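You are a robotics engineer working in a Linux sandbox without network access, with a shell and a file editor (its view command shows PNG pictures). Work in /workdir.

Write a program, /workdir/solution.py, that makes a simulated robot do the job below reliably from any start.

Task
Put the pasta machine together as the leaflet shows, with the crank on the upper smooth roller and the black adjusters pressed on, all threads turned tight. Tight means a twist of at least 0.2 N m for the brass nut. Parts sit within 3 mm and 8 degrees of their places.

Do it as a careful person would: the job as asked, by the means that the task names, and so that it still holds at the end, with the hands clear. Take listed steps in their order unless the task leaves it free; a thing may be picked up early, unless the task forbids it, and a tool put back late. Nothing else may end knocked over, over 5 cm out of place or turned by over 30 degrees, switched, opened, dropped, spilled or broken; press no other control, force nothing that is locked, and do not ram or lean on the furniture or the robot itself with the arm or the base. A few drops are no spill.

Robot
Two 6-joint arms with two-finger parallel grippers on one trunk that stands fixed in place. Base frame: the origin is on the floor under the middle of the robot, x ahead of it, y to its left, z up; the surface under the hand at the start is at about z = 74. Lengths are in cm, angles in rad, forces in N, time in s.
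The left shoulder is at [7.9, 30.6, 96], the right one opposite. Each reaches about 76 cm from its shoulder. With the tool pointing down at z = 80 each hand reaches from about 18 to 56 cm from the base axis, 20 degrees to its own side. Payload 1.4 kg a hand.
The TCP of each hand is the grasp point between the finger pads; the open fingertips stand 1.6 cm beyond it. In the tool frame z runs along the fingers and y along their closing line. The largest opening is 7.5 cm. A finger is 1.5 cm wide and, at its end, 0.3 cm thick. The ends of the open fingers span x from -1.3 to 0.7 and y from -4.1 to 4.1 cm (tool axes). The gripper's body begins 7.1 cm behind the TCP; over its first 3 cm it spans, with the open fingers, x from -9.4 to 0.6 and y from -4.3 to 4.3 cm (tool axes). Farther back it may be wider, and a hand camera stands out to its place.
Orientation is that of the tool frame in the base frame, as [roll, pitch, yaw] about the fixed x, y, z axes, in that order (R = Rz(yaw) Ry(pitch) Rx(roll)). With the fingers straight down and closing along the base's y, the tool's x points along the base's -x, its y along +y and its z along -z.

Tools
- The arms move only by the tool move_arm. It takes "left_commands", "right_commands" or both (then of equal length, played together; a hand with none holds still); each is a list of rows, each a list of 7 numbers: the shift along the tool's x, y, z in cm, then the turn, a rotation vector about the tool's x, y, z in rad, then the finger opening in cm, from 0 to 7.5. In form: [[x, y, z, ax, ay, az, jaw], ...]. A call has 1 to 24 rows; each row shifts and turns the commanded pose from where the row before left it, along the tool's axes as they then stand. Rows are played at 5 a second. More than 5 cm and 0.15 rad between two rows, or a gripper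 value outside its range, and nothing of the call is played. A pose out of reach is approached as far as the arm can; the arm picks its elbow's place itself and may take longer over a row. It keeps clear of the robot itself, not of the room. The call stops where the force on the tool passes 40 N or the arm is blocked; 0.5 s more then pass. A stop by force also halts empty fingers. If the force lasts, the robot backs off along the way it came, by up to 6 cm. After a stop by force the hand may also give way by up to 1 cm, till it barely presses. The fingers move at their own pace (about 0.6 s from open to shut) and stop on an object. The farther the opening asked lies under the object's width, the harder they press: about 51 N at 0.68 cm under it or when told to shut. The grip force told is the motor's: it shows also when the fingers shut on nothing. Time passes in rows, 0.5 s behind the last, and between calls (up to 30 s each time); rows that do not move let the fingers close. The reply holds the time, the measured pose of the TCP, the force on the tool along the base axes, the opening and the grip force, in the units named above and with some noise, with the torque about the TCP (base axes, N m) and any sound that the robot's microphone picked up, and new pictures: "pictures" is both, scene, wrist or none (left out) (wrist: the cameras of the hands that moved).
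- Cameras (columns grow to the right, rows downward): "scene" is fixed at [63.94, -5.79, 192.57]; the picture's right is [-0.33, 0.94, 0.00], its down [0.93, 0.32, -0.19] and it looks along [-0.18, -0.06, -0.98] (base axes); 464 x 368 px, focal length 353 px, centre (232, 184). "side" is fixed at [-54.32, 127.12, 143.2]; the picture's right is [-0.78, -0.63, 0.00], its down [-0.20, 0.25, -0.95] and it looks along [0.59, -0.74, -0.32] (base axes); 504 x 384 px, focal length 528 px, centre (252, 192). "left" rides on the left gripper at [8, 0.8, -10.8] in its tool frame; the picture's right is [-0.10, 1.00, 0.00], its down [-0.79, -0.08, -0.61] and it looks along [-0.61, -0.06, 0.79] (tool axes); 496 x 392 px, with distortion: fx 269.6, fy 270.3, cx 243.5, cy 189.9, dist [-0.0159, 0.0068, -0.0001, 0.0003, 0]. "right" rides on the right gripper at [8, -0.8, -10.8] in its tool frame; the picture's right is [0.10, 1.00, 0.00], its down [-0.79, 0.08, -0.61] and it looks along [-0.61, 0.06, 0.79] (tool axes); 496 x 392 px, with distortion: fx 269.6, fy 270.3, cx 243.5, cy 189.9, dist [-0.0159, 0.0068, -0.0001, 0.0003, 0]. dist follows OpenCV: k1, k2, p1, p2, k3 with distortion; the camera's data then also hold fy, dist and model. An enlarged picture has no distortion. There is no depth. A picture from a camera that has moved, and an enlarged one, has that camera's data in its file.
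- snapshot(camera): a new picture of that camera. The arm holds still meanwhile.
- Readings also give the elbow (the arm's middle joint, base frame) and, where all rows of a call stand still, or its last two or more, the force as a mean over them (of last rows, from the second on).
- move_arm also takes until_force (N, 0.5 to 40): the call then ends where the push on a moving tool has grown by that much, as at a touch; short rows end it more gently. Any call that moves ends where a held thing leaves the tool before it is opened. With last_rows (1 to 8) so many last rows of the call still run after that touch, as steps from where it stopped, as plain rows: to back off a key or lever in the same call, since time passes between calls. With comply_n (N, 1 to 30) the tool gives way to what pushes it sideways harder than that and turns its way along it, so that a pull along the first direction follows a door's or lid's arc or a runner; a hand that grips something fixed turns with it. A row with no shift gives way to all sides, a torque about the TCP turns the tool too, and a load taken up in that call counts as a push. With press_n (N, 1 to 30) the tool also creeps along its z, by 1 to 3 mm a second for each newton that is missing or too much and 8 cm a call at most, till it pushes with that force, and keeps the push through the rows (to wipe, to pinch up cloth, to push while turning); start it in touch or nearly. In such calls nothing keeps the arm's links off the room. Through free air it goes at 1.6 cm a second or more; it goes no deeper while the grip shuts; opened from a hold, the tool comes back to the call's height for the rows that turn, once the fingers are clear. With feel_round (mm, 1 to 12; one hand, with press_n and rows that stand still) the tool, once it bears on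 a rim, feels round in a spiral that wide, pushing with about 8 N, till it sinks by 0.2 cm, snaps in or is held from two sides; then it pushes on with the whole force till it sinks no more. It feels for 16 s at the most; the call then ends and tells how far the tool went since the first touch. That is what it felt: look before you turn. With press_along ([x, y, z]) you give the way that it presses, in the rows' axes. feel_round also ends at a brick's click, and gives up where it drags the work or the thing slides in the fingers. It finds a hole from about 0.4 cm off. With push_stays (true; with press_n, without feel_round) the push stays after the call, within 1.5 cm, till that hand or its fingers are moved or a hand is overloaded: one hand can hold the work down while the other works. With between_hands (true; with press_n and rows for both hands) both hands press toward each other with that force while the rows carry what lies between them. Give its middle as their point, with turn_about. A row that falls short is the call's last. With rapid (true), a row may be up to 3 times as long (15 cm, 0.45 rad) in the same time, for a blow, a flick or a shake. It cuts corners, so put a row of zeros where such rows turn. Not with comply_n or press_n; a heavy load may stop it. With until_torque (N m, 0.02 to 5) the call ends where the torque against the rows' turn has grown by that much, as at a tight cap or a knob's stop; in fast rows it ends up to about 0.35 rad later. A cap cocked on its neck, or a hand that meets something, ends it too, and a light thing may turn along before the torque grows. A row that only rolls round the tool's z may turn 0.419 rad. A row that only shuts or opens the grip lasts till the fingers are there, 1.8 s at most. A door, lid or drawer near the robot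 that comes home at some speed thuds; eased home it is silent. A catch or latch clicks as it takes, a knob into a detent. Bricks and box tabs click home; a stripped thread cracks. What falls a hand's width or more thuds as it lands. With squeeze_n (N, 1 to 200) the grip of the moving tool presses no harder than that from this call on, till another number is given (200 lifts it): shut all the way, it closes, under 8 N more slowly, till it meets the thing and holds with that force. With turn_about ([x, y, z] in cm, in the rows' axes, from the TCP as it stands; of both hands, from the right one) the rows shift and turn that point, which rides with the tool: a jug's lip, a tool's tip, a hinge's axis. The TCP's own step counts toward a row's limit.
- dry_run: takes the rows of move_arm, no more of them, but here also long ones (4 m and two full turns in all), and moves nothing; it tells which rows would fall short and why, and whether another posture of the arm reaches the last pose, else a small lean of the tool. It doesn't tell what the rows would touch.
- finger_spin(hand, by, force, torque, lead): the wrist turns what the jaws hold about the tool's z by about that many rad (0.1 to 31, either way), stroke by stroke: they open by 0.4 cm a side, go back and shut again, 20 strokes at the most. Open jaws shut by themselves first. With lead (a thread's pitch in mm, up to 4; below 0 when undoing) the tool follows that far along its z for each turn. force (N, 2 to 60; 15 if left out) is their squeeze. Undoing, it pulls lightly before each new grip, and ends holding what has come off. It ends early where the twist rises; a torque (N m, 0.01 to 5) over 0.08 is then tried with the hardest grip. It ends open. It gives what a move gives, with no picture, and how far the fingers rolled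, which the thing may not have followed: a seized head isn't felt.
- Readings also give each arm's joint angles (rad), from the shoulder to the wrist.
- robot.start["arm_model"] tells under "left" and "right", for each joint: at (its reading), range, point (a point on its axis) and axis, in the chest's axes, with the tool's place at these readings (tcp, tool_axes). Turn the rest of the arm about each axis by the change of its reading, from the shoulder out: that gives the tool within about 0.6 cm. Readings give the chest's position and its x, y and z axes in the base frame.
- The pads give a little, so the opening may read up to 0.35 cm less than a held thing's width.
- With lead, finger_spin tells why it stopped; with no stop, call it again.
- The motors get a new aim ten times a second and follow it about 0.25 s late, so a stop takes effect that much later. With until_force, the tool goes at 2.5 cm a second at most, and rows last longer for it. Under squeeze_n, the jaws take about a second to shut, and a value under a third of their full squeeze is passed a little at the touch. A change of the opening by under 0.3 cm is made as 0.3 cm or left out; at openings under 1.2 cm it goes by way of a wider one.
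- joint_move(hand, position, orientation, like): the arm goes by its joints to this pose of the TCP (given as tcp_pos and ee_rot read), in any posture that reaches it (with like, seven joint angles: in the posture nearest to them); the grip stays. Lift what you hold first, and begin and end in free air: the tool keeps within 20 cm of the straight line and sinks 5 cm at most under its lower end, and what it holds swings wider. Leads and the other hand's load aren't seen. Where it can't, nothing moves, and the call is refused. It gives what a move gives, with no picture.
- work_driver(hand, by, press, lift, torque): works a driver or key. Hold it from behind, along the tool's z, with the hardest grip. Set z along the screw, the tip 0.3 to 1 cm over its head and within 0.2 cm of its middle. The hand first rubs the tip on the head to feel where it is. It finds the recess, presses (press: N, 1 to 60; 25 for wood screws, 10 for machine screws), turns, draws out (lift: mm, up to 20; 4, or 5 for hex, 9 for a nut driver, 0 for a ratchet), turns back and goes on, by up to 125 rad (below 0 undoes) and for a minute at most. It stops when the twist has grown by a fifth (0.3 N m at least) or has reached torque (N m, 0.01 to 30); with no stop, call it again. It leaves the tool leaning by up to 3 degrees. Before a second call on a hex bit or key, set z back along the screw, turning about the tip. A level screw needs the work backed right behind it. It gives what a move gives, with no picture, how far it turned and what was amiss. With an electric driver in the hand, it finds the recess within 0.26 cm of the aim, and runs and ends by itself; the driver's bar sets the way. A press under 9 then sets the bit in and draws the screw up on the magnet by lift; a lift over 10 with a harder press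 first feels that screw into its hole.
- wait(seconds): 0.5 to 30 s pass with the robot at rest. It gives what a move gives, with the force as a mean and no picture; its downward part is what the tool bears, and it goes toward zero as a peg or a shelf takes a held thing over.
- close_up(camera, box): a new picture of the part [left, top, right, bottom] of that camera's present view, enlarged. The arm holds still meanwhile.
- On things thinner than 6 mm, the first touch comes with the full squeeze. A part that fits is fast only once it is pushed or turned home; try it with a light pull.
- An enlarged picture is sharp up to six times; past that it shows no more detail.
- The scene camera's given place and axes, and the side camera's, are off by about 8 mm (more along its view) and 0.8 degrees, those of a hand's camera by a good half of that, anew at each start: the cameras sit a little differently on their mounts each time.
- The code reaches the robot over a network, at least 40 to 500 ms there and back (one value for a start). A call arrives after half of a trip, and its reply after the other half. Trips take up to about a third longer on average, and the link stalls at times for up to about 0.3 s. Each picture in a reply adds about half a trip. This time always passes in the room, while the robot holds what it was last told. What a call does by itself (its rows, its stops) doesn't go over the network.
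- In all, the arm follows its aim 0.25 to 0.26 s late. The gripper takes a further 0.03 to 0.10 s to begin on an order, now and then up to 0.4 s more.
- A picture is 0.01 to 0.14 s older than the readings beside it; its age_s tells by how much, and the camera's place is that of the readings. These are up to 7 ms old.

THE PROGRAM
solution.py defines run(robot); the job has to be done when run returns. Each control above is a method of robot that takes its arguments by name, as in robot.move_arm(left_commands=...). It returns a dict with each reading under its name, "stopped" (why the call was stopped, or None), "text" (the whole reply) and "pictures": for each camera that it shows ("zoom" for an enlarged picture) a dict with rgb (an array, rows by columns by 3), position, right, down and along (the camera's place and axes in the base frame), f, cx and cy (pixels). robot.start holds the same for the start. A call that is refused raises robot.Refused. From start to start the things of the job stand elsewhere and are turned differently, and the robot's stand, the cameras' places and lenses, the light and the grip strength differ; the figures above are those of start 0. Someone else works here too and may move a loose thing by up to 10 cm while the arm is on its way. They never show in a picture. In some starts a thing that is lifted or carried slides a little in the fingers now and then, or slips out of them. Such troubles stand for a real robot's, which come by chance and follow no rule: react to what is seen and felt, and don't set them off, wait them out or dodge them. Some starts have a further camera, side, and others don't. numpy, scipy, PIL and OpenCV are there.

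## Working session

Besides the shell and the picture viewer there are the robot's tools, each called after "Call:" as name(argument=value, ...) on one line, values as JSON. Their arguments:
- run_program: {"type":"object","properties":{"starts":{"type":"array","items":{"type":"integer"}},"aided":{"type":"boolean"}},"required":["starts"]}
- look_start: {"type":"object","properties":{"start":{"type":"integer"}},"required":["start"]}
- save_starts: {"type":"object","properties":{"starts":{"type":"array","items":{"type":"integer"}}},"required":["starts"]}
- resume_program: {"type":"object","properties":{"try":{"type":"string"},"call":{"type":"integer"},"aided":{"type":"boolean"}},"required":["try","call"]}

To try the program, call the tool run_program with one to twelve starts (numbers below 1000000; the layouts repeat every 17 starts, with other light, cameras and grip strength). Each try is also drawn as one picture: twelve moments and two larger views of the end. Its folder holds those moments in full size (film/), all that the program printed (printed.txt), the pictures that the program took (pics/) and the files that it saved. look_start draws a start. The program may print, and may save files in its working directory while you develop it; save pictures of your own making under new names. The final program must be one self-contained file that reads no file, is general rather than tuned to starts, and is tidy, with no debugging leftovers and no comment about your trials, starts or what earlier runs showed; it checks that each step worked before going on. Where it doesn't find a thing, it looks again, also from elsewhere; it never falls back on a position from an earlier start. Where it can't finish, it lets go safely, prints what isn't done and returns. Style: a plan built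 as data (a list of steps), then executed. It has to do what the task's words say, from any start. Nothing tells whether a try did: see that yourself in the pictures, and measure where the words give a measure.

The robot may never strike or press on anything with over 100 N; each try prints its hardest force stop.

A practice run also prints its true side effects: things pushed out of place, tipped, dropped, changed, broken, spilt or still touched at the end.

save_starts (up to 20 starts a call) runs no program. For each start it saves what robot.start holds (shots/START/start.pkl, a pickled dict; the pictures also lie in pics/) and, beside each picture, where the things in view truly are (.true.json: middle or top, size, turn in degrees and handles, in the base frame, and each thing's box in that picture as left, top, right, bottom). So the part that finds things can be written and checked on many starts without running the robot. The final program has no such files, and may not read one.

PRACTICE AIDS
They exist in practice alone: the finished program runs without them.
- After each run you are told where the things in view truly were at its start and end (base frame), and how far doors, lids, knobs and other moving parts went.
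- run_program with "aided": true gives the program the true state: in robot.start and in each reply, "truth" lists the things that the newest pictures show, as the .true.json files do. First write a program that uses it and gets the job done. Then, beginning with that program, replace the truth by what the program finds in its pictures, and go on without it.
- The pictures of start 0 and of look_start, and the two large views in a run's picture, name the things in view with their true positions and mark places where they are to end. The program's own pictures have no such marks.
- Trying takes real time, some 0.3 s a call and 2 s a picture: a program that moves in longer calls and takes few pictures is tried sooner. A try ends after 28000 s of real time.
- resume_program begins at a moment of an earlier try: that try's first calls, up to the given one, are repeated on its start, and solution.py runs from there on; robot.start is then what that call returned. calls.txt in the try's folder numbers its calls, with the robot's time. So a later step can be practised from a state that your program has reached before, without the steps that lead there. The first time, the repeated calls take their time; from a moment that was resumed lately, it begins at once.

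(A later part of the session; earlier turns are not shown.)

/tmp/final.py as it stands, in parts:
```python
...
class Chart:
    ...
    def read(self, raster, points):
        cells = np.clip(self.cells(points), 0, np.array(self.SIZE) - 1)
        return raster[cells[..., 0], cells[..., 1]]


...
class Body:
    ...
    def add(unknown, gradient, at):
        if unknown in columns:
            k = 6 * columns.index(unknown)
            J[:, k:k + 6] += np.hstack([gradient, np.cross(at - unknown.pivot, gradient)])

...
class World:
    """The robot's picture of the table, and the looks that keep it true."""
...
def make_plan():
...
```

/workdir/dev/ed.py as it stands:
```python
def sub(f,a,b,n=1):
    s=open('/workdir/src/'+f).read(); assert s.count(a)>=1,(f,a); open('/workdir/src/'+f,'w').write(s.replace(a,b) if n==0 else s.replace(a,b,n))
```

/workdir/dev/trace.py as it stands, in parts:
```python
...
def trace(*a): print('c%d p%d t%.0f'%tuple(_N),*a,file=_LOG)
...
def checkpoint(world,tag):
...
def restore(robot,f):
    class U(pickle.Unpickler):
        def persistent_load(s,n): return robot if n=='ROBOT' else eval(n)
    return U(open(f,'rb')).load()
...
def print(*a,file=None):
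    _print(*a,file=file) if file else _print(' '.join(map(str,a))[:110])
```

```bash
cd /workdir; cat src/o_run.py; cat dev/trace.py; cat dev/final.py; wc -l src/*
```

```text
# ---------------------------------------------------------------- the plan

class Step:
    def __init__(self, goal, action, seat=None):
        self.goal, self.action, self.seat = goal, action, seat

    def take(self, world):
        self.action(world, *([self.seat] if self.seat else []))


def make_plan():
    fastenings = {NUT: ("tighten", tighten), ADJUSTER: ("press home", press_home), CRANK: ("settle", settle_crank)}
    plan = [Step("find the parts", look_over_table),
            Step("learn the errors of the arms", learn_arms),
            Step("bring the base within reach", bring_base_near),
            Step("gather the far parts", gather)]
    for seat in SEATS:
        plan.append(Step(f"fit {seat.name}", install, seat))
        if seat.kind in fastenings:
            verb, action = fastenings[seat.kind]
            plan.append(Step(f"{verb} {seat.name}", action, seat))
    return plan + [Step("draw the hands back", draw_back)]


def draw_back(world):
    for arm in world.arms.values():
        park(world, arm)


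def way_out(world, arm, opening):
    """The step that best takes the open fingers out of a tight place: straight back, or else upward."""
    back = -arm.tool[:3, 2]
    ways = [STAND_OFF * unit(back + rise * EZ) for rise in (0, 1, 20)]
    rooms = [clearance(world, arm, [moved(arm.tool, share * way) for share in (0.3, 0.6, 1)], opening, world.obstacles()) for way in ways]
    return ways[np.argmax(np.minimum(rooms, 0.5).sum(1) + (0.3, 0, 0))]


def get_clear(world):
    """Takes the strain off the arms, and empty fingers away from whatever they touch."""
    reply = world.robot.wait(seconds=0.5)
    for arm in world.arms.values():
        arm.note(reply)
        if arm.held and arm.width < 0.25:
            lose(world, arm)
        room = clearance(world, arm, arm.tool, arm.width, world.obstacles())[0]
        if not arm.held and room < 0.5:
            opening = max(arm.jaw, arm.width + RELEASE)
            let_go(arm, opening, way_out(world, arm, opening))
        elif arm.adrift and room < 2:
            arm.glide(moved(arm.tool, (0, 0, 3)), 0.9, free=False)


def give_up(world, left):
    """Puts down what the hands hold, draws them back and says what is not done."""
    try:
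        get_clear(world)
        for arm in world.arms.values():
            if arm.held:
                put_away(world, arm)
        draw_back(world)
    except Exception as trouble:
        print(f"while letting go: {trouble}")
    print("not done: " + "; ".join(step.goal for step in left))


def recover(world, step, setbacks):
    """Gets ready for another try: at first with a held part still in hand, later from fresh looks at table and machine."""
    get_clear(world)
    holders = [arm for arm in world.arms.values() if arm.held]
    if not holders or setbacks > 1 or step.action is not install:
        for arm in holders:
            put_away(world, arm)
        look_over_table(world)
    if setbacks > 1:
        for hand in HANDS:
            world.calibration.unsettle(hand)
        learn_arms(world, 2)


MOST_SETBACKS = 8


def run(robot):
    world, plan = World(robot), make_plan()
    carry_out(world, plan, set())


def carry_out(world, plan, done):
    setbacks, upset = dict.fromkeys(plan, 0), False
    while left := [step for step in plan if step not in done or step.seat not in (None, *world.filled)]:
        step = left[0]
        done -= set(left)
        if setbacks[step] == MOST_SETBACKS:
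            return give_up(world, left)
        try:
            if upset:
                recover(world, step, setbacks[step])
                upset = False
                continue
            trace("STEP", step.goal)
            step.take(world)
            done.add(step)
            checkpoint(world, [plan.index(s) for s in done])
        except Exception as trouble:
            print(f"{step.goal}: {trouble}")
            trace("TROUBLE", trouble, "" if isinstance(trouble, Trouble) else traceback.format_exc())
            setbacks[step] += 1
            upset = True
    print("the pasta machine is put together")
import pickle, sys, os, traceback
np.set_printoptions(precision=2,suppress=True,linewidth=200)
cv2.setNumThreads(1)
_LOG=open('log.txt','w',buffering=1); _REC=open('rec.pkl','wb'); _T0=time.time(); _N=[0,0,0.0]
def trace(*a): print('c%d p%d t%.0f'%tuple(_N),*a,file=_LOG)
def record(*a): pickle.dump(a,_REC); _REC.flush()
class Counted:
    def __init__(s,r): s.r=r; s.start=r.start; s.Refused=r.Refused
    def __getattr__(s,n):
        def call(**k):
            _N[0]+=1; out=getattr(s.r,n)(**k); _N[1]+=bool(out.get('pictures')); _N[2]=out.get('time',_N[2])
            odd=[l for l in out.get('text','').split('\n') if l and not l.startswith(('time','left_','right_','chest','stops so','left joints','right joints','picture','zoom','camera'))]
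            if odd and n!='close_up' and n!='snapshot': trace('TEXT',odd,repr(out.get('heard')))
            return out
        return call
def _names():
    d={id(v):k for k,v in globals().items() if isinstance(v,(type,Kind,Shape)) and getattr(v,'__module__',__name__)==__name__}
    d.update({id(v.shape):k+'.shape' for k,v in globals().items() if isinstance(v,Kind)}); d.update({id(s):'SEATS[%d]'%k for k,s in enumerate(SEATS)}); return d
def checkpoint(world,tag):
    if isinstance(tag,list): world._done=tag; tag=len(tag)
    names=_names()
    class P(pickle.Pickler):
        def persistent_id(s,o): return 'ROBOT' if o is world.robot else names.get(id(o))
        def reducer_override(s,o):
            return (getattr,(type(o),'__new__')) if False else NotImplemented
    with open('state_%d.pkl'%_N[0],'wb') as f: P(f,protocol=1).dump(world)
    trace('CHECKPOINT',tag,'real %.0f cpu %.0f'%(time.time()-_T0,time.process_time()))
def restore(robot,f):
    class U(pickle.Unpickler):
        def persistent_load(s,n): return robot if n=='ROBOT' else eval(n)
    return U(open(f,'rb')).load()
_run=run
def main(robot): _run(robot)
def resume(robot,f):
    world=restore(robot,f); plan=make_plan(); carry_out(world,plan,{plan[k] for k in world._done})
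def run(robot):
    try: main(Counted(robot))
    except Exception: trace(traceback.format_exc()); print('CRASH')
    import resource; trace('END real %.0f cpu %.0f rss %d'%(time.time()-_T0,time.process_time(),resource.getrusage(0).ru_maxrss/1024))
def snap(tag,view,bodies):
    os.makedirs('ov',exist_ok=True); im=view.rgb[:,:,::-1].copy(); bl=Solids((b.shape,b.T) for b in bodies)
    for b in bodies:
        if b.matched:
            e=view.visible(b.shape,b.T,bl,250)
            for p in view.project(apply(b.T,e[:,:3])): cv2.circle(im,(int(p[0]*8),int(p[1]*8)),5,(255,255,0),-1,cv2.LINE_AA,3)
    cv2.imwrite('ov/%04d_%s.jpg'%(_N[0],tag.replace(' ','_')),im)
    names=_names()
    pickle.dump(dict(rgb=cv2.imencode('.jpg',view.rgb,[cv2.IMWRITE_JPEG_QUALITY,96,cv2.IMWRITE_JPEG_SAMPLING_FACTOR,cv2.IMWRITE_JPEG_SAMPLING_FACTOR_444])[1],f=view.f,c=view.c,size=view.size,T=view.T,
        bodies=[(names.get(id(b.shape)) or b.shape.solid_list,b.T,b.matched) for b in bodies]),open('ov/%04d_%s.pkl'%(_N[0],tag.replace(' ','_')),'wb'))
def record_view(v):
    w=copy.copy(v); w.maps={}; w.paints=None; d=dict(w.__dict__); d['rgb']=cv2.imencode('.jpg',v.rgb,[cv2.IMWRITE_JPEG_QUALITY,97,cv2.IMWRITE_JPEG_SAMPLING_FACTOR,cv2.IMWRITE_JPEG_SAMPLING_FACTOR_444])[1]
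    pickle.dump(d,open('view_%d.pkl'%_N[0],'wb'))
_print=print
def print(*a,file=None):
    _print(*a,file=file) if file else _print(' '.join(map(str,a))[:110])
"""Builds the clean program: the sources without their tracing statements."""
import ast, glob, re, sys
src=''.join(open(f).read().rstrip('\n')+'\n\n\n' for f in sorted(glob.glob('/workdir/src/*.py'))).rstrip('\n')+'\n'
DEBUG={'trace','record','snap','checkpoint','record_view'}
lines=src.split('\n'); drop=set()
def is_debug(n): return isinstance(n,ast.Expr) and isinstance(n.value,ast.Call) and getattr(n.value.func,'id',None) in DEBUG
for n in ast.walk(ast.parse(src)):
    for field in ('body','orelse'):
        b=getattr(n,field,None)
        if isinstance(b,list) and b:
            for s in b:
                if is_debug(s): drop|=set(range(s.lineno-1,s.end_lineno))
            if all(is_debug(s) for s in b):
                if isinstance(n,ast.If) and field=='body' and not n.orelse: drop|=set(range(n.lineno-1,n.end_lineno))
                else: print('EMPTY BODY at',n.lineno,lines[n.lineno-1])
out='\n'.join(l for k,l in enumerate(lines) if k not in drop and l not in ('import time','import traceback'))
tree=ast.parse(out)
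for w in DEBUG|{'traceback','time'}:
    for n in ast.walk(tree):
        if isinstance(n,ast.Name) and n.id==w: print('LEFT',w,n.lineno,out.split('\n')[n.lineno-1])
loads={n.id for n in ast.walk(tree) if isinstance(n,ast.Name) and isinstance(n.ctx,ast.Load)}|{n.attr for n in ast.walk(tree) if isinstance(n,ast.Attribute) and isinstance(n.ctx,ast.Load)}
for n in ast.walk(tree):
    if isinstance(n,(ast.FunctionDef,ast.ClassDef)) and n.name not in loads and not n.name.startswith('__') and n.name!='run': print('UNUSED def',n.name)
    if isinstance(n,ast.Attribute) and isinstance(n.ctx,ast.Store) and n.attr not in loads: print('UNUSED attr',n.attr,n.lineno)
    if isinstance(n,ast.FunctionDef):
        L={m.id for m in ast.walk(n) if isinstance(m,ast.Name) and isinstance(m.ctx,ast.Load)}
        for m in ast.walk(n):
            if isinstance(m,ast.Name) and isinstance(m.ctx,ast.Store) and m.id not in L and m.id!='_': print('UNUSED local',n.name,m.id)
        for a in n.args.args:
            if a.arg not in L and a.arg!='self': print('UNUSED arg',n.name,a.arg)
    if isinstance(n,(ast.Import,ast.ImportFrom)):
        for a in n.names:
            if (a.asname or a.name) not in loads: print('UNUSED import',a.name)
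for n in tree.body:
    if isinstance(n,ast.Assign):
        for m in ast.walk(n):
            if isinstance(m,ast.Name) and isinstance(m.ctx,ast.Store) and m.id not in loads and m.id!='_': print('UNUSED global',m.id)
open(sys.argv[1] if len(sys.argv)>1 else '/workdir/solution.py','w').write(out)
print(out.count('\n'),'lines; longest',max(map(len,out.split('\n'))))
    86 src/a_geom.py
    87 src/b_kin.py
   188 src/c_shape.py
    53 src/c_tground.py
   117 src/d_parts.py
    44 src/d_tool.py
   355 src/e_view.py
   242 src/f_find.py
   176 src/g_kinds.py
   113 src/h_calib.py
   226 src/i_arm.py
   386 src/j_world.py
   255 src/k_motion.py
   193 src/l_plan.py
   209 src/m_handle.py
   394 src/m_seat.py
   119 src/m_thread.py
    73 src/m_tpress.py
   129 src/n_job.py
   109 src/o_run.py
  3554 total
```

```bash
cd /workdir; grep -n "class World" -A32 src/j_world.py
```

```text
20:class World:
21-    """The robot's picture of the table, and the looks that keep it true."""
22-
23-    def __init__(self, robot):
24-        self.robot = robot
25-        self.calibration = Calibration(74.0)
26-        self.arms = {hand: Arm(robot, hand, self.calibration) for hand in HANDS}
27-        self.arms["left"].partner, self.arms["right"].partner = self.arms["right"], self.arms["left"]
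28-        self.lens = robot.start["pictures"]["scene"]
29-        self.things, self.fixtures, self.outline = [], [(STAND, np.eye(4))], None
30-        self.has_machine, self.berth = False, None
31-        self.filled, self.refuted, self.letdowns = {}, [], []
32-        self.fallen, self.unsought, self.drops, self.orderly = set(), set(), {}, None
33-
34-    @property
35-    def machine(self):
36-        return self.calibration.machine
37-
38-    @property
39-    def level(self):
40-        return self.calibration.level
41-
42-    def loose(self, kind=None):
43-        held = [arm.held for arm in self.arms.values()]
44-        return [t for t in self.things if t.seat is None and t not in held and kind in (None, t.kind)]
45-
46-    def built(self, but=()):
47-        seated = [(t.shape, self.machine @ t.seat) for t in self.things if t.seat is not None and t not in but]
48-        return [(BASE.shape, self.machine)] * self.has_machine + seated
49-
50-    def placed(self, but=()):
51-        """Shapes and poses of all that stands on the table."""
52-        return self.built(but) + [(t.shape, t.T) for t in self.loose() if t not in but]
```

```bash
cd /workdir/dev; python3 - <<'E'
from ed import sub
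sub('o_run.py','''    world, plan = World(robot), make_plan()
    carry_out(world, plan, set())


def carry_out(world, plan, done):
    setbacks, upset = dict.fromkeys(plan, 0), False
    while left := [step for step in plan if step not in done or step.seat not in (None, *world.filled)]:
        step = left[0]
        done -= set(left)
''','''    carry_out(World(robot), make_plan())


def carry_out(world, plan):
    """Takes the first open step until none is left. A step is open again once its part has come out of its seat."""
    setbacks, upset = dict.fromkeys(plan, 0), False
    while left := [step for step in plan if step.goal not in world.achieved or step.seat not in (None, *world.filled)]:
        step = left[0]
        world.achieved -= {later.goal for later in left}
''')
sub('o_run.py','''            done.add(step)
            checkpoint(world, [plan.index(s) for s in done])
''','''            world.achieved.add(step.goal)
            checkpoint(world, len(world.achieved))
''')
sub('j_world.py','''        self.filled, self.refuted, self.letdowns = {}, [], []
''','''        self.achieved, self.filled, self.refuted, self.letdowns = set(), {}, [], []
''')
E
python3 - <<'E'
s=open('/workdir/dev/trace.py').read()
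s=s.replace("    if isinstance(tag,list): world._done=tag; tag=len(tag)\n","")
s=s.replace("world=restore(robot,f); plan=make_plan(); carry_out(world,plan,{plan[k] for k in world._done})","world=restore(robot,f); carry_out(world,make_plan())")
open('/workdir/dev/trace.py','w').write(s)
E
cd /workdir; grep -n "checkpoint(" src/*.py; python3 dev/final.py /tmp/final.py; python3 dev/build.py dev/trace.py; python3 -c "
import importlib.util
s=importlib.util.spec_from_file_location('f','/tmp/final.py'); m=importlib.util.module_from_spec(s); s.loader.exec_module(m)
p=m.make_plan(); g=[x.goal for x in p]; print(len(g),len(set(g))); print(g)"; tail -5 solution.py
```

```text
src/n_job.py:114:        checkpoint(world, "cleared")
src/o_run.py:103:            checkpoint(world, len(world.achieved))
3551 lines; longest 157
28 28
['find the parts', 'learn the errors of the arms', 'bring the base within reach', 'gather the far parts', 'fit the side frame at the crank end', 'fit the side frame at the guard end', 'fit the lower smooth roller', 'fit the lower ribbed roller', 'fit the upper smooth roller', 'fit the upper ribbed roller', 'fit the rear slide block at the guard end', 'fit the rear slide block at the crank end', 'fit the front slide block at the guard end', 'fit the front slide block at the crank end', 'fit the top bar at the guard end', 'fit the top bar at the crank end', 'fit the brass nut at the guard end', 'tighten the brass nut at the guard end', 'fit the brass nut at the crank end', 'tighten the brass nut at the crank end', 'fit the gear guard', 'fit the adjuster at the guard end', 'press home the adjuster at the guard end', 'fit the adjuster at the crank end', 'press home the adjuster at the crank end', 'fit the crank', 'settle the crank', 'draw the hands back']
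    w=copy.copy(v); w.maps={}; w.paints=None; d=dict(w.__dict__); d['rgb']=cv2.imencode('.jpg',v.rgb,[cv2.IMWRITE_JPEG_QUALITY,97,cv2.IMWRITE_JPEG_SAMPLING_FACTOR,cv2.IMWRITE_JPEG_SAMPLING_FACTOR_444])[1]
    pickle.dump(d,open('view_%d.pkl'%_N[0],'wb'))
_print=print
def print(*a,file=None):
    _print(*a,file=file) if file else _print(' '.join(map(str,a))[:110])
```

Call:
run_program(starts=[138,139,140,141,142,143])

```text
start 138: the program ran to its end; ended at 1812 s after 896 calls; force stops 0; side effects: none; picture: runs/069_start138/film.png
truly, at the start (base frame, cm): machine base middle [45.5, 2.8, 80.6], turned -90.0 degrees; smooth roller middle [35.2, 31.5, 76.6], turned -90.0 degrees; ribbed roller middle [41.7, 31.5, 76.6], turned -90.0 degrees; smooth roller middle [48.2, 31.5, 76.6], turned -90.0 degrees; ribbed roller middle [28.7, 31.5, 76.6], turned -90.0 degrees; slide block middle [33.7, 13.7, 75.0], turned -24.0 degrees; slide block middle [27.6, 16.7, 75.0], turned 135.0 degrees; side frame middle [58.3, -24.1, 79.9], turned -115.0 degrees; top bar middle [29.6, -15.5, 75.1], turned -116.0 degrees; slide block middle [32.9, 7.6, 75.0], turned 166.0 degrees; slide block middle [41.1, -12.7, 75.0], turned -22.0 degrees; side frame middle [55.3, -30.5, 79.9], turned -115.0 degrees; top bar middle [38.1, -38.4, 75.1], turned -19.0 degrees; gear guard middle [58.0, 26.8, 79.4], turned -10.0 degrees; crank handle middle [29.5, -2.8, 75.0], turned -91.0 degrees; brass nut middle [58.1, 4.0, 74.9], turned 162.0 degrees
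truly, at the end (base frame, cm): machine base middle [43.9, 2.8, 80.6], turned -94.0 degrees; smooth roller middle [47.3, 0.2, 79.5], turned -94.0 degrees; ribbed roller middle [40.3, 0.8, 82.1], turned -94.0 degrees; smooth roller middle [47.3, 0.4, 82.1], turned -94.0 degrees; ribbed roller middle [40.2, 0.8, 79.5], turned -94.0 degrees; slide block middle [46.7, -7.5, 83.6], turned -94.0 degrees; slide block middle [47.9, 9.1, 83.6], turned -94.0 degrees; side frame middle [44.4, 9.3, 80.3], turned -94.0 degrees; top bar middle [44.4, 9.3, 85.8], turned -94.0 degrees; slide block middle [40.9, 9.6, 83.6], turned -94.0 degrees; slide block middle [39.8, -7.0, 83.6], turned -94.0 degrees; side frame middle [43.2, -7.3, 80.3], turned -94.0 degrees; top bar middle [43.2, -7.3, 85.8], turned -94.0 degrees; gear guard middle [44.6, 12.3, 80.6], turned -94.0 degrees; crank handle middle [46.4, -12.1, 79.2], turned -94.0 degrees; brass nut middle [43.2, -7.3, 86.9], turned 136.0 degrees
fit the top bar at the crank end: the top bar is not where it was
the pasta machine is put together

start 139: the program ran to its end; ended at 2417 s after 1145 calls; force stops 0; side effects: none; picture: runs/069_start139/film.png
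truly, at the start (base frame, cm): machine base middle [57.3, 5.9, 80.6], turned -92.0 degrees; smooth roller middle [44.0, 38.6, 76.6], turned -85.0 degrees; ribbed roller middle [50.5, 39.1, 76.6], turned -85.0 degrees; smooth roller middle [63.4, 46.7, 75.5], turned 43.0 degrees; ribbed roller middle [37.5, 38.0, 76.6], turned -85.0 degrees; slide block middle [40.6, 24.5, 75.0], turned -6.0 degrees; slide block middle [45.8, 10.5, 75.0], turned -22.0 degrees; side frame middle [60.2, -20.1, 79.9], turned -93.0 degrees; top bar middle [43.3, -20.8, 76.3], turned -88.0 degrees; slide block middle [44.4, -9.0, 75.0], turned 2.0 degrees; slide block middle [44.4, 19.4, 75.0], turned -94.0 degrees; side frame middle [59.9, -27.0, 79.9], turned -93.0 degrees; top bar middle [41.9, -26.8, 76.3], turned -103.0 degrees; gear guard middle [66.6, 26.5, 79.4], turned 119.0 degrees; crank handle middle [40.8, 1.5, 75.0], turned -90.0 degrees; brass nut middle [56.2, -12.5, 74.9], turned -134.0 degrees
truly, at the end (base frame, cm): machine base middle [43.9, 1.9, 80.6], turned -93.0 degrees; smooth roller middle [47.3, -0.5, 79.5], turned -93.0 degrees; ribbed roller middle [40.3, -0.3, 79.5], turned -93.0 degrees; smooth roller middle [47.3, -0.5, 82.1], turned -93.0 degrees; ribbed roller middle [40.3, -0.2, 82.1], turned -93.0 degrees; slide block middle [40.8, 8.5, 83.6], turned 88.0 degrees; slide block middle [40.0, -8.0, 83.6], turned 86.0 degrees; side frame middle [44.3, 8.4, 80.3], turned -93.0 degrees; top bar middle [44.2, 8.5, 85.8], turned -93.0 degrees; slide block middle [47.7, 8.3, 83.6], turned -92.0 degrees; slide block middle [47.0, -8.3, 83.6], turned -93.0 degrees; side frame middle [43.5, -8.2, 80.3], turned -93.0 degrees; top bar middle [43.4, -8.2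, 85.8], turned -93.0 degrees; gear guard middle [44.4, 11.4, 80.6], turned -93.0 degrees; crank handle middle [46.6, -12.9, 79.2], turned -93.0 degrees; brass nut middle [44.2, 8.4, 86.9], turned 50.0 degrees
bring the base within reach: the crank is not where it was
fit the adjuster at the guard end: the adjuster slipped out of the fingers
the pasta machine is put together

start 140: the program ran to its end; ended at 2212 s after 986 calls; force stops 0; side effects: none; picture: runs/069_start140/film.png
truly, at the start (base frame, cm): machine base middle [45.9, 8.5, 80.6], turned -90.0 degrees; smooth roller middle [38.0, 37.9, 76.6], turned -94.0 degrees; ribbed roller middle [63.4, 20.7, 75.3], turned -91.0 degrees; smooth roller middle [54.6, 40.0, 75.5], turned -113.0 degrees; ribbed roller middle [31.6, 38.3, 76.6], turned -94.0 degrees; slide block middle [45.7, 25.0, 75.0], turned -81.0 degrees; slide block middle [34.6, 16.6, 75.0], turned 17.0 degrees; side frame middle [61.1, -19.9, 79.9], turned -94.0 degrees; top bar middle [38.3, -37.2, 75.1], turned 103.0 degrees; slide block middle [25.4, 17.3, 75.0], turned 92.0 degrees; slide block middle [56.9, 19.3, 75.0], turned 120.0 degrees; side frame middle [60.6, -26.9, 79.9], turned -94.0 degrees; top bar middle [24.4, -30.5, 75.1], turned 2.0 degrees; gear guard middle [60.5, -3.7, 79.4], turned -130.0 degrees; crank handle middle [31.4, 6.2, 75.0], turned -107.0 degrees; brass nut middle [46.0, -14.6, 74.9], turned -11.0 degrees
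truly, at the end (base frame, cm): machine base middle [37.7, 7.8, 80.6], turned -92.0 degrees; smooth roller middle [41.1, 5.3, 79.5], turned -92.0 degrees; ribbed roller middle [34.2, 5.4, 82.1], turned -92.0 degrees; smooth roller middle [41.2, 5.5, 82.1], turned -92.0 degrees; ribbed roller middle [34.2, 5.5, 79.5], turned -92.0 degrees; slide block middle [40.9, -2.4, 83.6], turned -92.0 degrees; slide block middle [41.4, 14.3, 83.6], turned -91.0 degrees; side frame middle [37.5, -2.3, 80.3], turned -92.0 degrees; top bar middle [37.4, -2.3, 85.8], turned -92.0 degrees; slide block middle [34.0, -2.2, 83.6], turned -92.0 degrees; slide block middle [34.4, 14.4, 83.6], turned 89.0 degrees; side frame middle [37.9, 14.3, 80.3], turned -91.0 degrees; top bar middle [37.9, 14.3, 85.8], turned -91.0 degrees; gear guard middle [38.0, 17.3, 80.6], turned -91.0 degrees; crank handle middle [40.8, -7.0, 79.2], turned -92.0 degrees; brass nut middle [37.4, -2.3, 86.9], turned 169.0 degrees
bring the base within reach: the gear guard slipped out of the fingers
the pasta machine is put together

start 141: the program ran to its end; ended at 2200 s after 1197 calls; force stops 0; side effects: none; picture: runs/069_start141/film.png
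truly, at the start (base frame, cm): machine base middle [51.3, -1.9, 80.6], turned -90.0 degrees; smooth roller middle [39.1, 23.7, 76.6], turned -94.0 degrees; ribbed roller middle [45.6, 23.3, 76.6], turned -94.0 degrees; smooth roller middle [56.6, 30.7, 75.3], turned 98.0 degrees; ribbed roller middle [32.6, 24.1, 76.6], turned -94.0 degrees; slide block middle [33.7, -17.5, 75.0], turned -127.0 degrees; slide block middle [53.1, -18.8, 75.0], turned 60.0 degrees; side frame middle [57.5, -27.8, 79.9], turned -80.0 degrees; top bar middle [40.4, -24.4, 76.3], turned 61.0 degrees; slide block middle [59.8, 14.3, 75.0], turned -68.0 degrees; slide block middle [65.5, 7.9, 75.0], turned -143.0 degrees; side frame middle [58.7, -34.7, 79.9], turned -80.0 degrees; top bar middle [37.9, -30.8, 76.3], turned -124.0 degrees; gear guard middle [63.5, -3.4, 79.4], turned 166.0 degrees; crank handle middle [37.2, -9.9, 75.0], turned -83.0 degrees; brass nut middle [39.5, 5.9, 74.9], turned -13.0 degrees
truly, at the end (base frame, cm): machine base middle [39.2, -2.0, 80.6], turned -90.0 degrees; smooth roller middle [42.8, -4.4, 79.5], turned -90.0 degrees; ribbed roller middle [35.7, -4.5, 79.5], turned -90.0 degrees; smooth roller middle [42.7, -4.2, 82.1], turned -90.0 degrees; ribbed roller middle [35.7, -4.5, 82.1], turned -90.0 degrees; slide block middle [42.8, -12.1, 83.6], turned -90.0 degrees; slide block middle [42.6, 4.5, 83.6], turned 90.0 degrees; side frame middle [39.1, 4.5, 80.3], turned -90.0 degrees; top bar middle [39.2, -12.2, 85.8], turned -90.0 degrees; slide block middle [35.6, 4.5, 83.6], turned -90.0 degrees; slide block middle [35.8, -12.2, 83.6], turned -90.0 degrees; side frame middle [39.3, -12.1, 80.3], turned -90.0 degrees; top bar middle [39.1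, 4.5, 85.8], turned -90.0 degrees; gear guard middle [39.1, 7.5, 80.6], turned -89.0 degrees; crank handle middle [42.8, -16.7, 79.2], turned -90.0 degrees; brass nut middle [39.2, -12.1, 86.9], turned 169.0 degrees
fit the adjuster at the guard end: the adjuster is not where it was
fit the adjuster at the crank end: the adjuster is not where it was
the pasta machine is put together

start 142: the program ran to its end; ended at 1898 s after 969 calls; force stops 0; side effects: none; picture: runs/069_start142/film.png
truly, at the start (base frame, cm): machine base middle [51.9, 10.6, 80.6], turned -89.0 degrees; smooth roller middle [37.7, 39.0, 76.6], turned -92.0 degrees; ribbed roller middle [44.2, 38.8, 76.6], turned -92.0 degrees; smooth roller middle [50.7, 38.6, 76.6], turned -92.0 degrees; ribbed roller middle [31.2, 39.2, 76.6], turned -92.0 degrees; slide block middle [34.8, 16.2, 75.0], turned 72.0 degrees; slide block middle [39.8, 12.7, 75.0], turned 12.0 degrees; side frame middle [60.0, -15.5, 79.9], turned -71.0 degrees; top bar middle [59.8, -11.2, 75.1], turned -67.0 degrees; slide block middle [62.8, 35.2, 75.0], turned -25.0 degrees; slide block middle [33.9, 8.6, 75.0], turned 105.0 degrees; side frame middle [62.3, -22.1, 79.9], turned -71.0 degrees; top bar middle [52.5, -36.4, 75.1], turned -175.0 degrees; gear guard middle [65.9, 6.8, 79.4], turned 29.0 degrees; crank handle middle [37.2, -6.6, 75.0], turned -87.0 degrees; brass nut middle [47.5, -24.4, 74.9], turned 162.0 degrees
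truly, at the end (base frame, cm): machine base middle [43.9, 2.7, 80.6], turned -89.0 degrees; smooth roller middle [47.5, 0.6, 82.1], turned -89.0 degrees; ribbed roller middle [40.4, 0.4, 79.5], turned -89.0 degrees; smooth roller middle [47.5, 0.3, 79.5], turned -89.0 degrees; ribbed roller middle [40.5, 0.4, 82.1], turned -89.0 degrees; slide block middle [40.6, -7.4, 83.6], turned 91.0 degrees; slide block middle [47.5, -7.3, 83.6], turned 91.0 degrees; side frame middle [44.0, -7.4, 80.3], turned -89.0 degrees; top bar middle [44.0, -7.4, 85.8], turned -89.0 degrees; slide block middle [47.4, 9.3, 83.6], turned -89.0 degrees; slide block middle [40.4, 9.2, 83.6], turned -89.0 degrees; side frame middle [43.9, 9.2, 80.3], turned -89.0 degrees; top bar middle [43.9, 9.2, 85.8], turned -89.0 degrees; gear guard middle [43.8, 12.2, 80.6], turned -89.0 degrees; crank handle middle [47.6, -12.0, 79.2], turned -90.0 degrees; brass nut middle [43.8, 9.2, 86.9], turned -34.0 degrees
the pasta machine is put together

start 143: the program ran to its end; ended at 1973 s after 1063 calls; force stops 0; side effects: none; picture: runs/069_start143/film.png
truly, at the start (base frame, cm): machine base middle [51.4, -0.6, 80.6], turned -91.0 degrees; smooth roller middle [39.2, 27.6, 76.6], turned -85.0 degrees; ribbed roller middle [62.8, 29.9, 75.3], turned 67.0 degrees; smooth roller middle [52.1, 28.7, 76.6], turned -85.0 degrees; ribbed roller middle [32.7, 27.1, 76.6], turned -85.0 degrees; slide block middle [37.8, 13.6, 75.0], turned 168.0 degrees; slide block middle [62.1, -13.2, 75.0], turned 137.0 degrees; side frame middle [54.7, -26.5, 79.9], turned -85.0 degrees; top bar middle [36.3, -29.3, 76.3], turned -102.0 degrees; slide block middle [63.1, -19.2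, 75.0], turned -84.0 degrees; slide block middle [65.8, 7.1, 75.0], turned 147.0 degrees; side frame middle [55.3, -33.5, 79.9], turned -85.0 degrees; top bar middle [28.9, -38.3, 75.1], turned 24.0 degrees; gear guard middle [68.4, -0.7, 79.4], turned 59.0 degrees; crank handle middle [36.4, 1.4, 75.0], turned -84.0 degrees; brass nut middle [36.5, -12.7, 74.9], turned 16.0 degrees
truly, at the end (base frame, cm): machine base middle [40.6, -2.0, 80.6], turned -89.0 degrees; smooth roller middle [44.2, -4.2, 79.5], turned -89.0 degrees; ribbed roller middle [37.1, -4.3, 82.1], turned -89.0 degrees; smooth roller middle [44.2, -4.2, 82.1], turned -89.0 degrees; ribbed roller middle [37.1, -4.3, 79.5], turned -89.0 degrees; slide block middle [37.1, 4.5, 83.6], turned 91.0 degrees; slide block middle [44.3, -12.0, 83.6], turned 91.0 degrees; side frame middle [40.8, -12.1, 80.3], turned -89.0 degrees; top bar middle [40.8, -12.1, 85.8], turned -89.0 degrees; slide block middle [44.1, 4.6, 83.6], turned -89.0 degrees; slide block middle [37.3, -12.1, 83.6], turned 91.0 degrees; side frame middle [40.6, 4.5, 80.3], turned -89.0 degrees; top bar middle [40.6, 4.5, 85.8], turned -90.0 degrees; gear guard middle [40.5, 7.5, 80.6], turned -89.0 degrees; crank handle middle [44.4, -16.7, 79.2], turned -89.0 degrees; brass nut middle [40.7, -12.1, 86.9], turned 27.0 degrees
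the top bar at the guard end has left the fingers
fit the top bar at the guard end: the top bar slipped out of the fingers
fit the brass nut at the guard end: the brass nut slipped out of the fingers
the pasta machine is put together
```

```bash
cd /workdir; ls runs/069_start138 | head -30; ls runs/069_start138/film; for s in 138 139 140 141 142 143; do echo == $s; grep -E "TROUBLE|LOST|POOR|END" runs/069_start$s/log.txt | cut -c1-200; done
```

```text
calls.txt
film
film.png
log.txt
ov
pics
printed.txt
rec.pkl
solution.py
state_116.pkl
state_142.pkl
state_16.pkl
state_163.pkl
state_182.pkl
state_201.pkl
state_218.pkl
state_238.pkl
state_258.pkl
state_277.pkl
state_296.pkl
state_317.pkl
state_374.pkl
state_417.pkl
state_46.pkl
state_541.pkl
state_581.pkl
state_718.pkl
state_754.pkl
state_799.pkl
state_838.pkl
00_0s.png
01_64s.png
02_107s.png
03_182s.png
04_302s.png
05_423s.png
06_647s.png
07_830s.png
08_1026s.png
09_1265s.png
10_1478s.png
11_1812s.png
== 138
c322 p89 t659 TROUBLE the top bar is not where it was 
c896 p205 t1812 END real 2382 cpu 160 rss 287
== 139
c83 p53 t168 TROUBLE the crank is not where it was 
c966 p277 t2005 POOR: pick miss [-0.24 -0.25 -0.48]
c982 p280 t2041 LOST adjuster [41.13 22.71 78.37]
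c982 p280 t2041 TROUBLE the adjuster slipped out of the fingers 
c1145 p320 t2417 END real 3074 cpu 270 rss 707
== 140
c57 p25 t134 LOST gear guard [60.98 -3.56 82.63]
c57 p25 t134 TROUBLE the gear guard slipped out of the fingers 
c986 p245 t2212 END real 2754 cpu 282 rss 347
== 141
c728 p165 t1331 POOR: TURNED OVER
c995 p212 t1849 POOR: TURNED OVER
c1008 p215 t1880 TROUBLE the adjuster is not where it was 
c1104 p243 t2052 TROUBLE the adjuster is not where it was 
c1197 p274 t2200 END real 2711 cpu 277 rss 749
== 142
c969 p223 t1898 END real 2454 cpu 197 rss 775
== 143
c382 p100 t708 LOST top bar [ 45.52 -11.29  92.04]
c382 p100 t708 TROUBLE the top bar slipped out of the fingers 
c475 p129 t898 LOST brass nut [ 51.6  -47.92  76.74]
c475 p129 t898 TROUBLE the brass nut slipped out of the fingers 
c843 p197 t1570 POOR: nut miss [-0.21 -0.43 -0.24]
c1063 p243 t1973 END real 2485 cpu 256 rss 986
```

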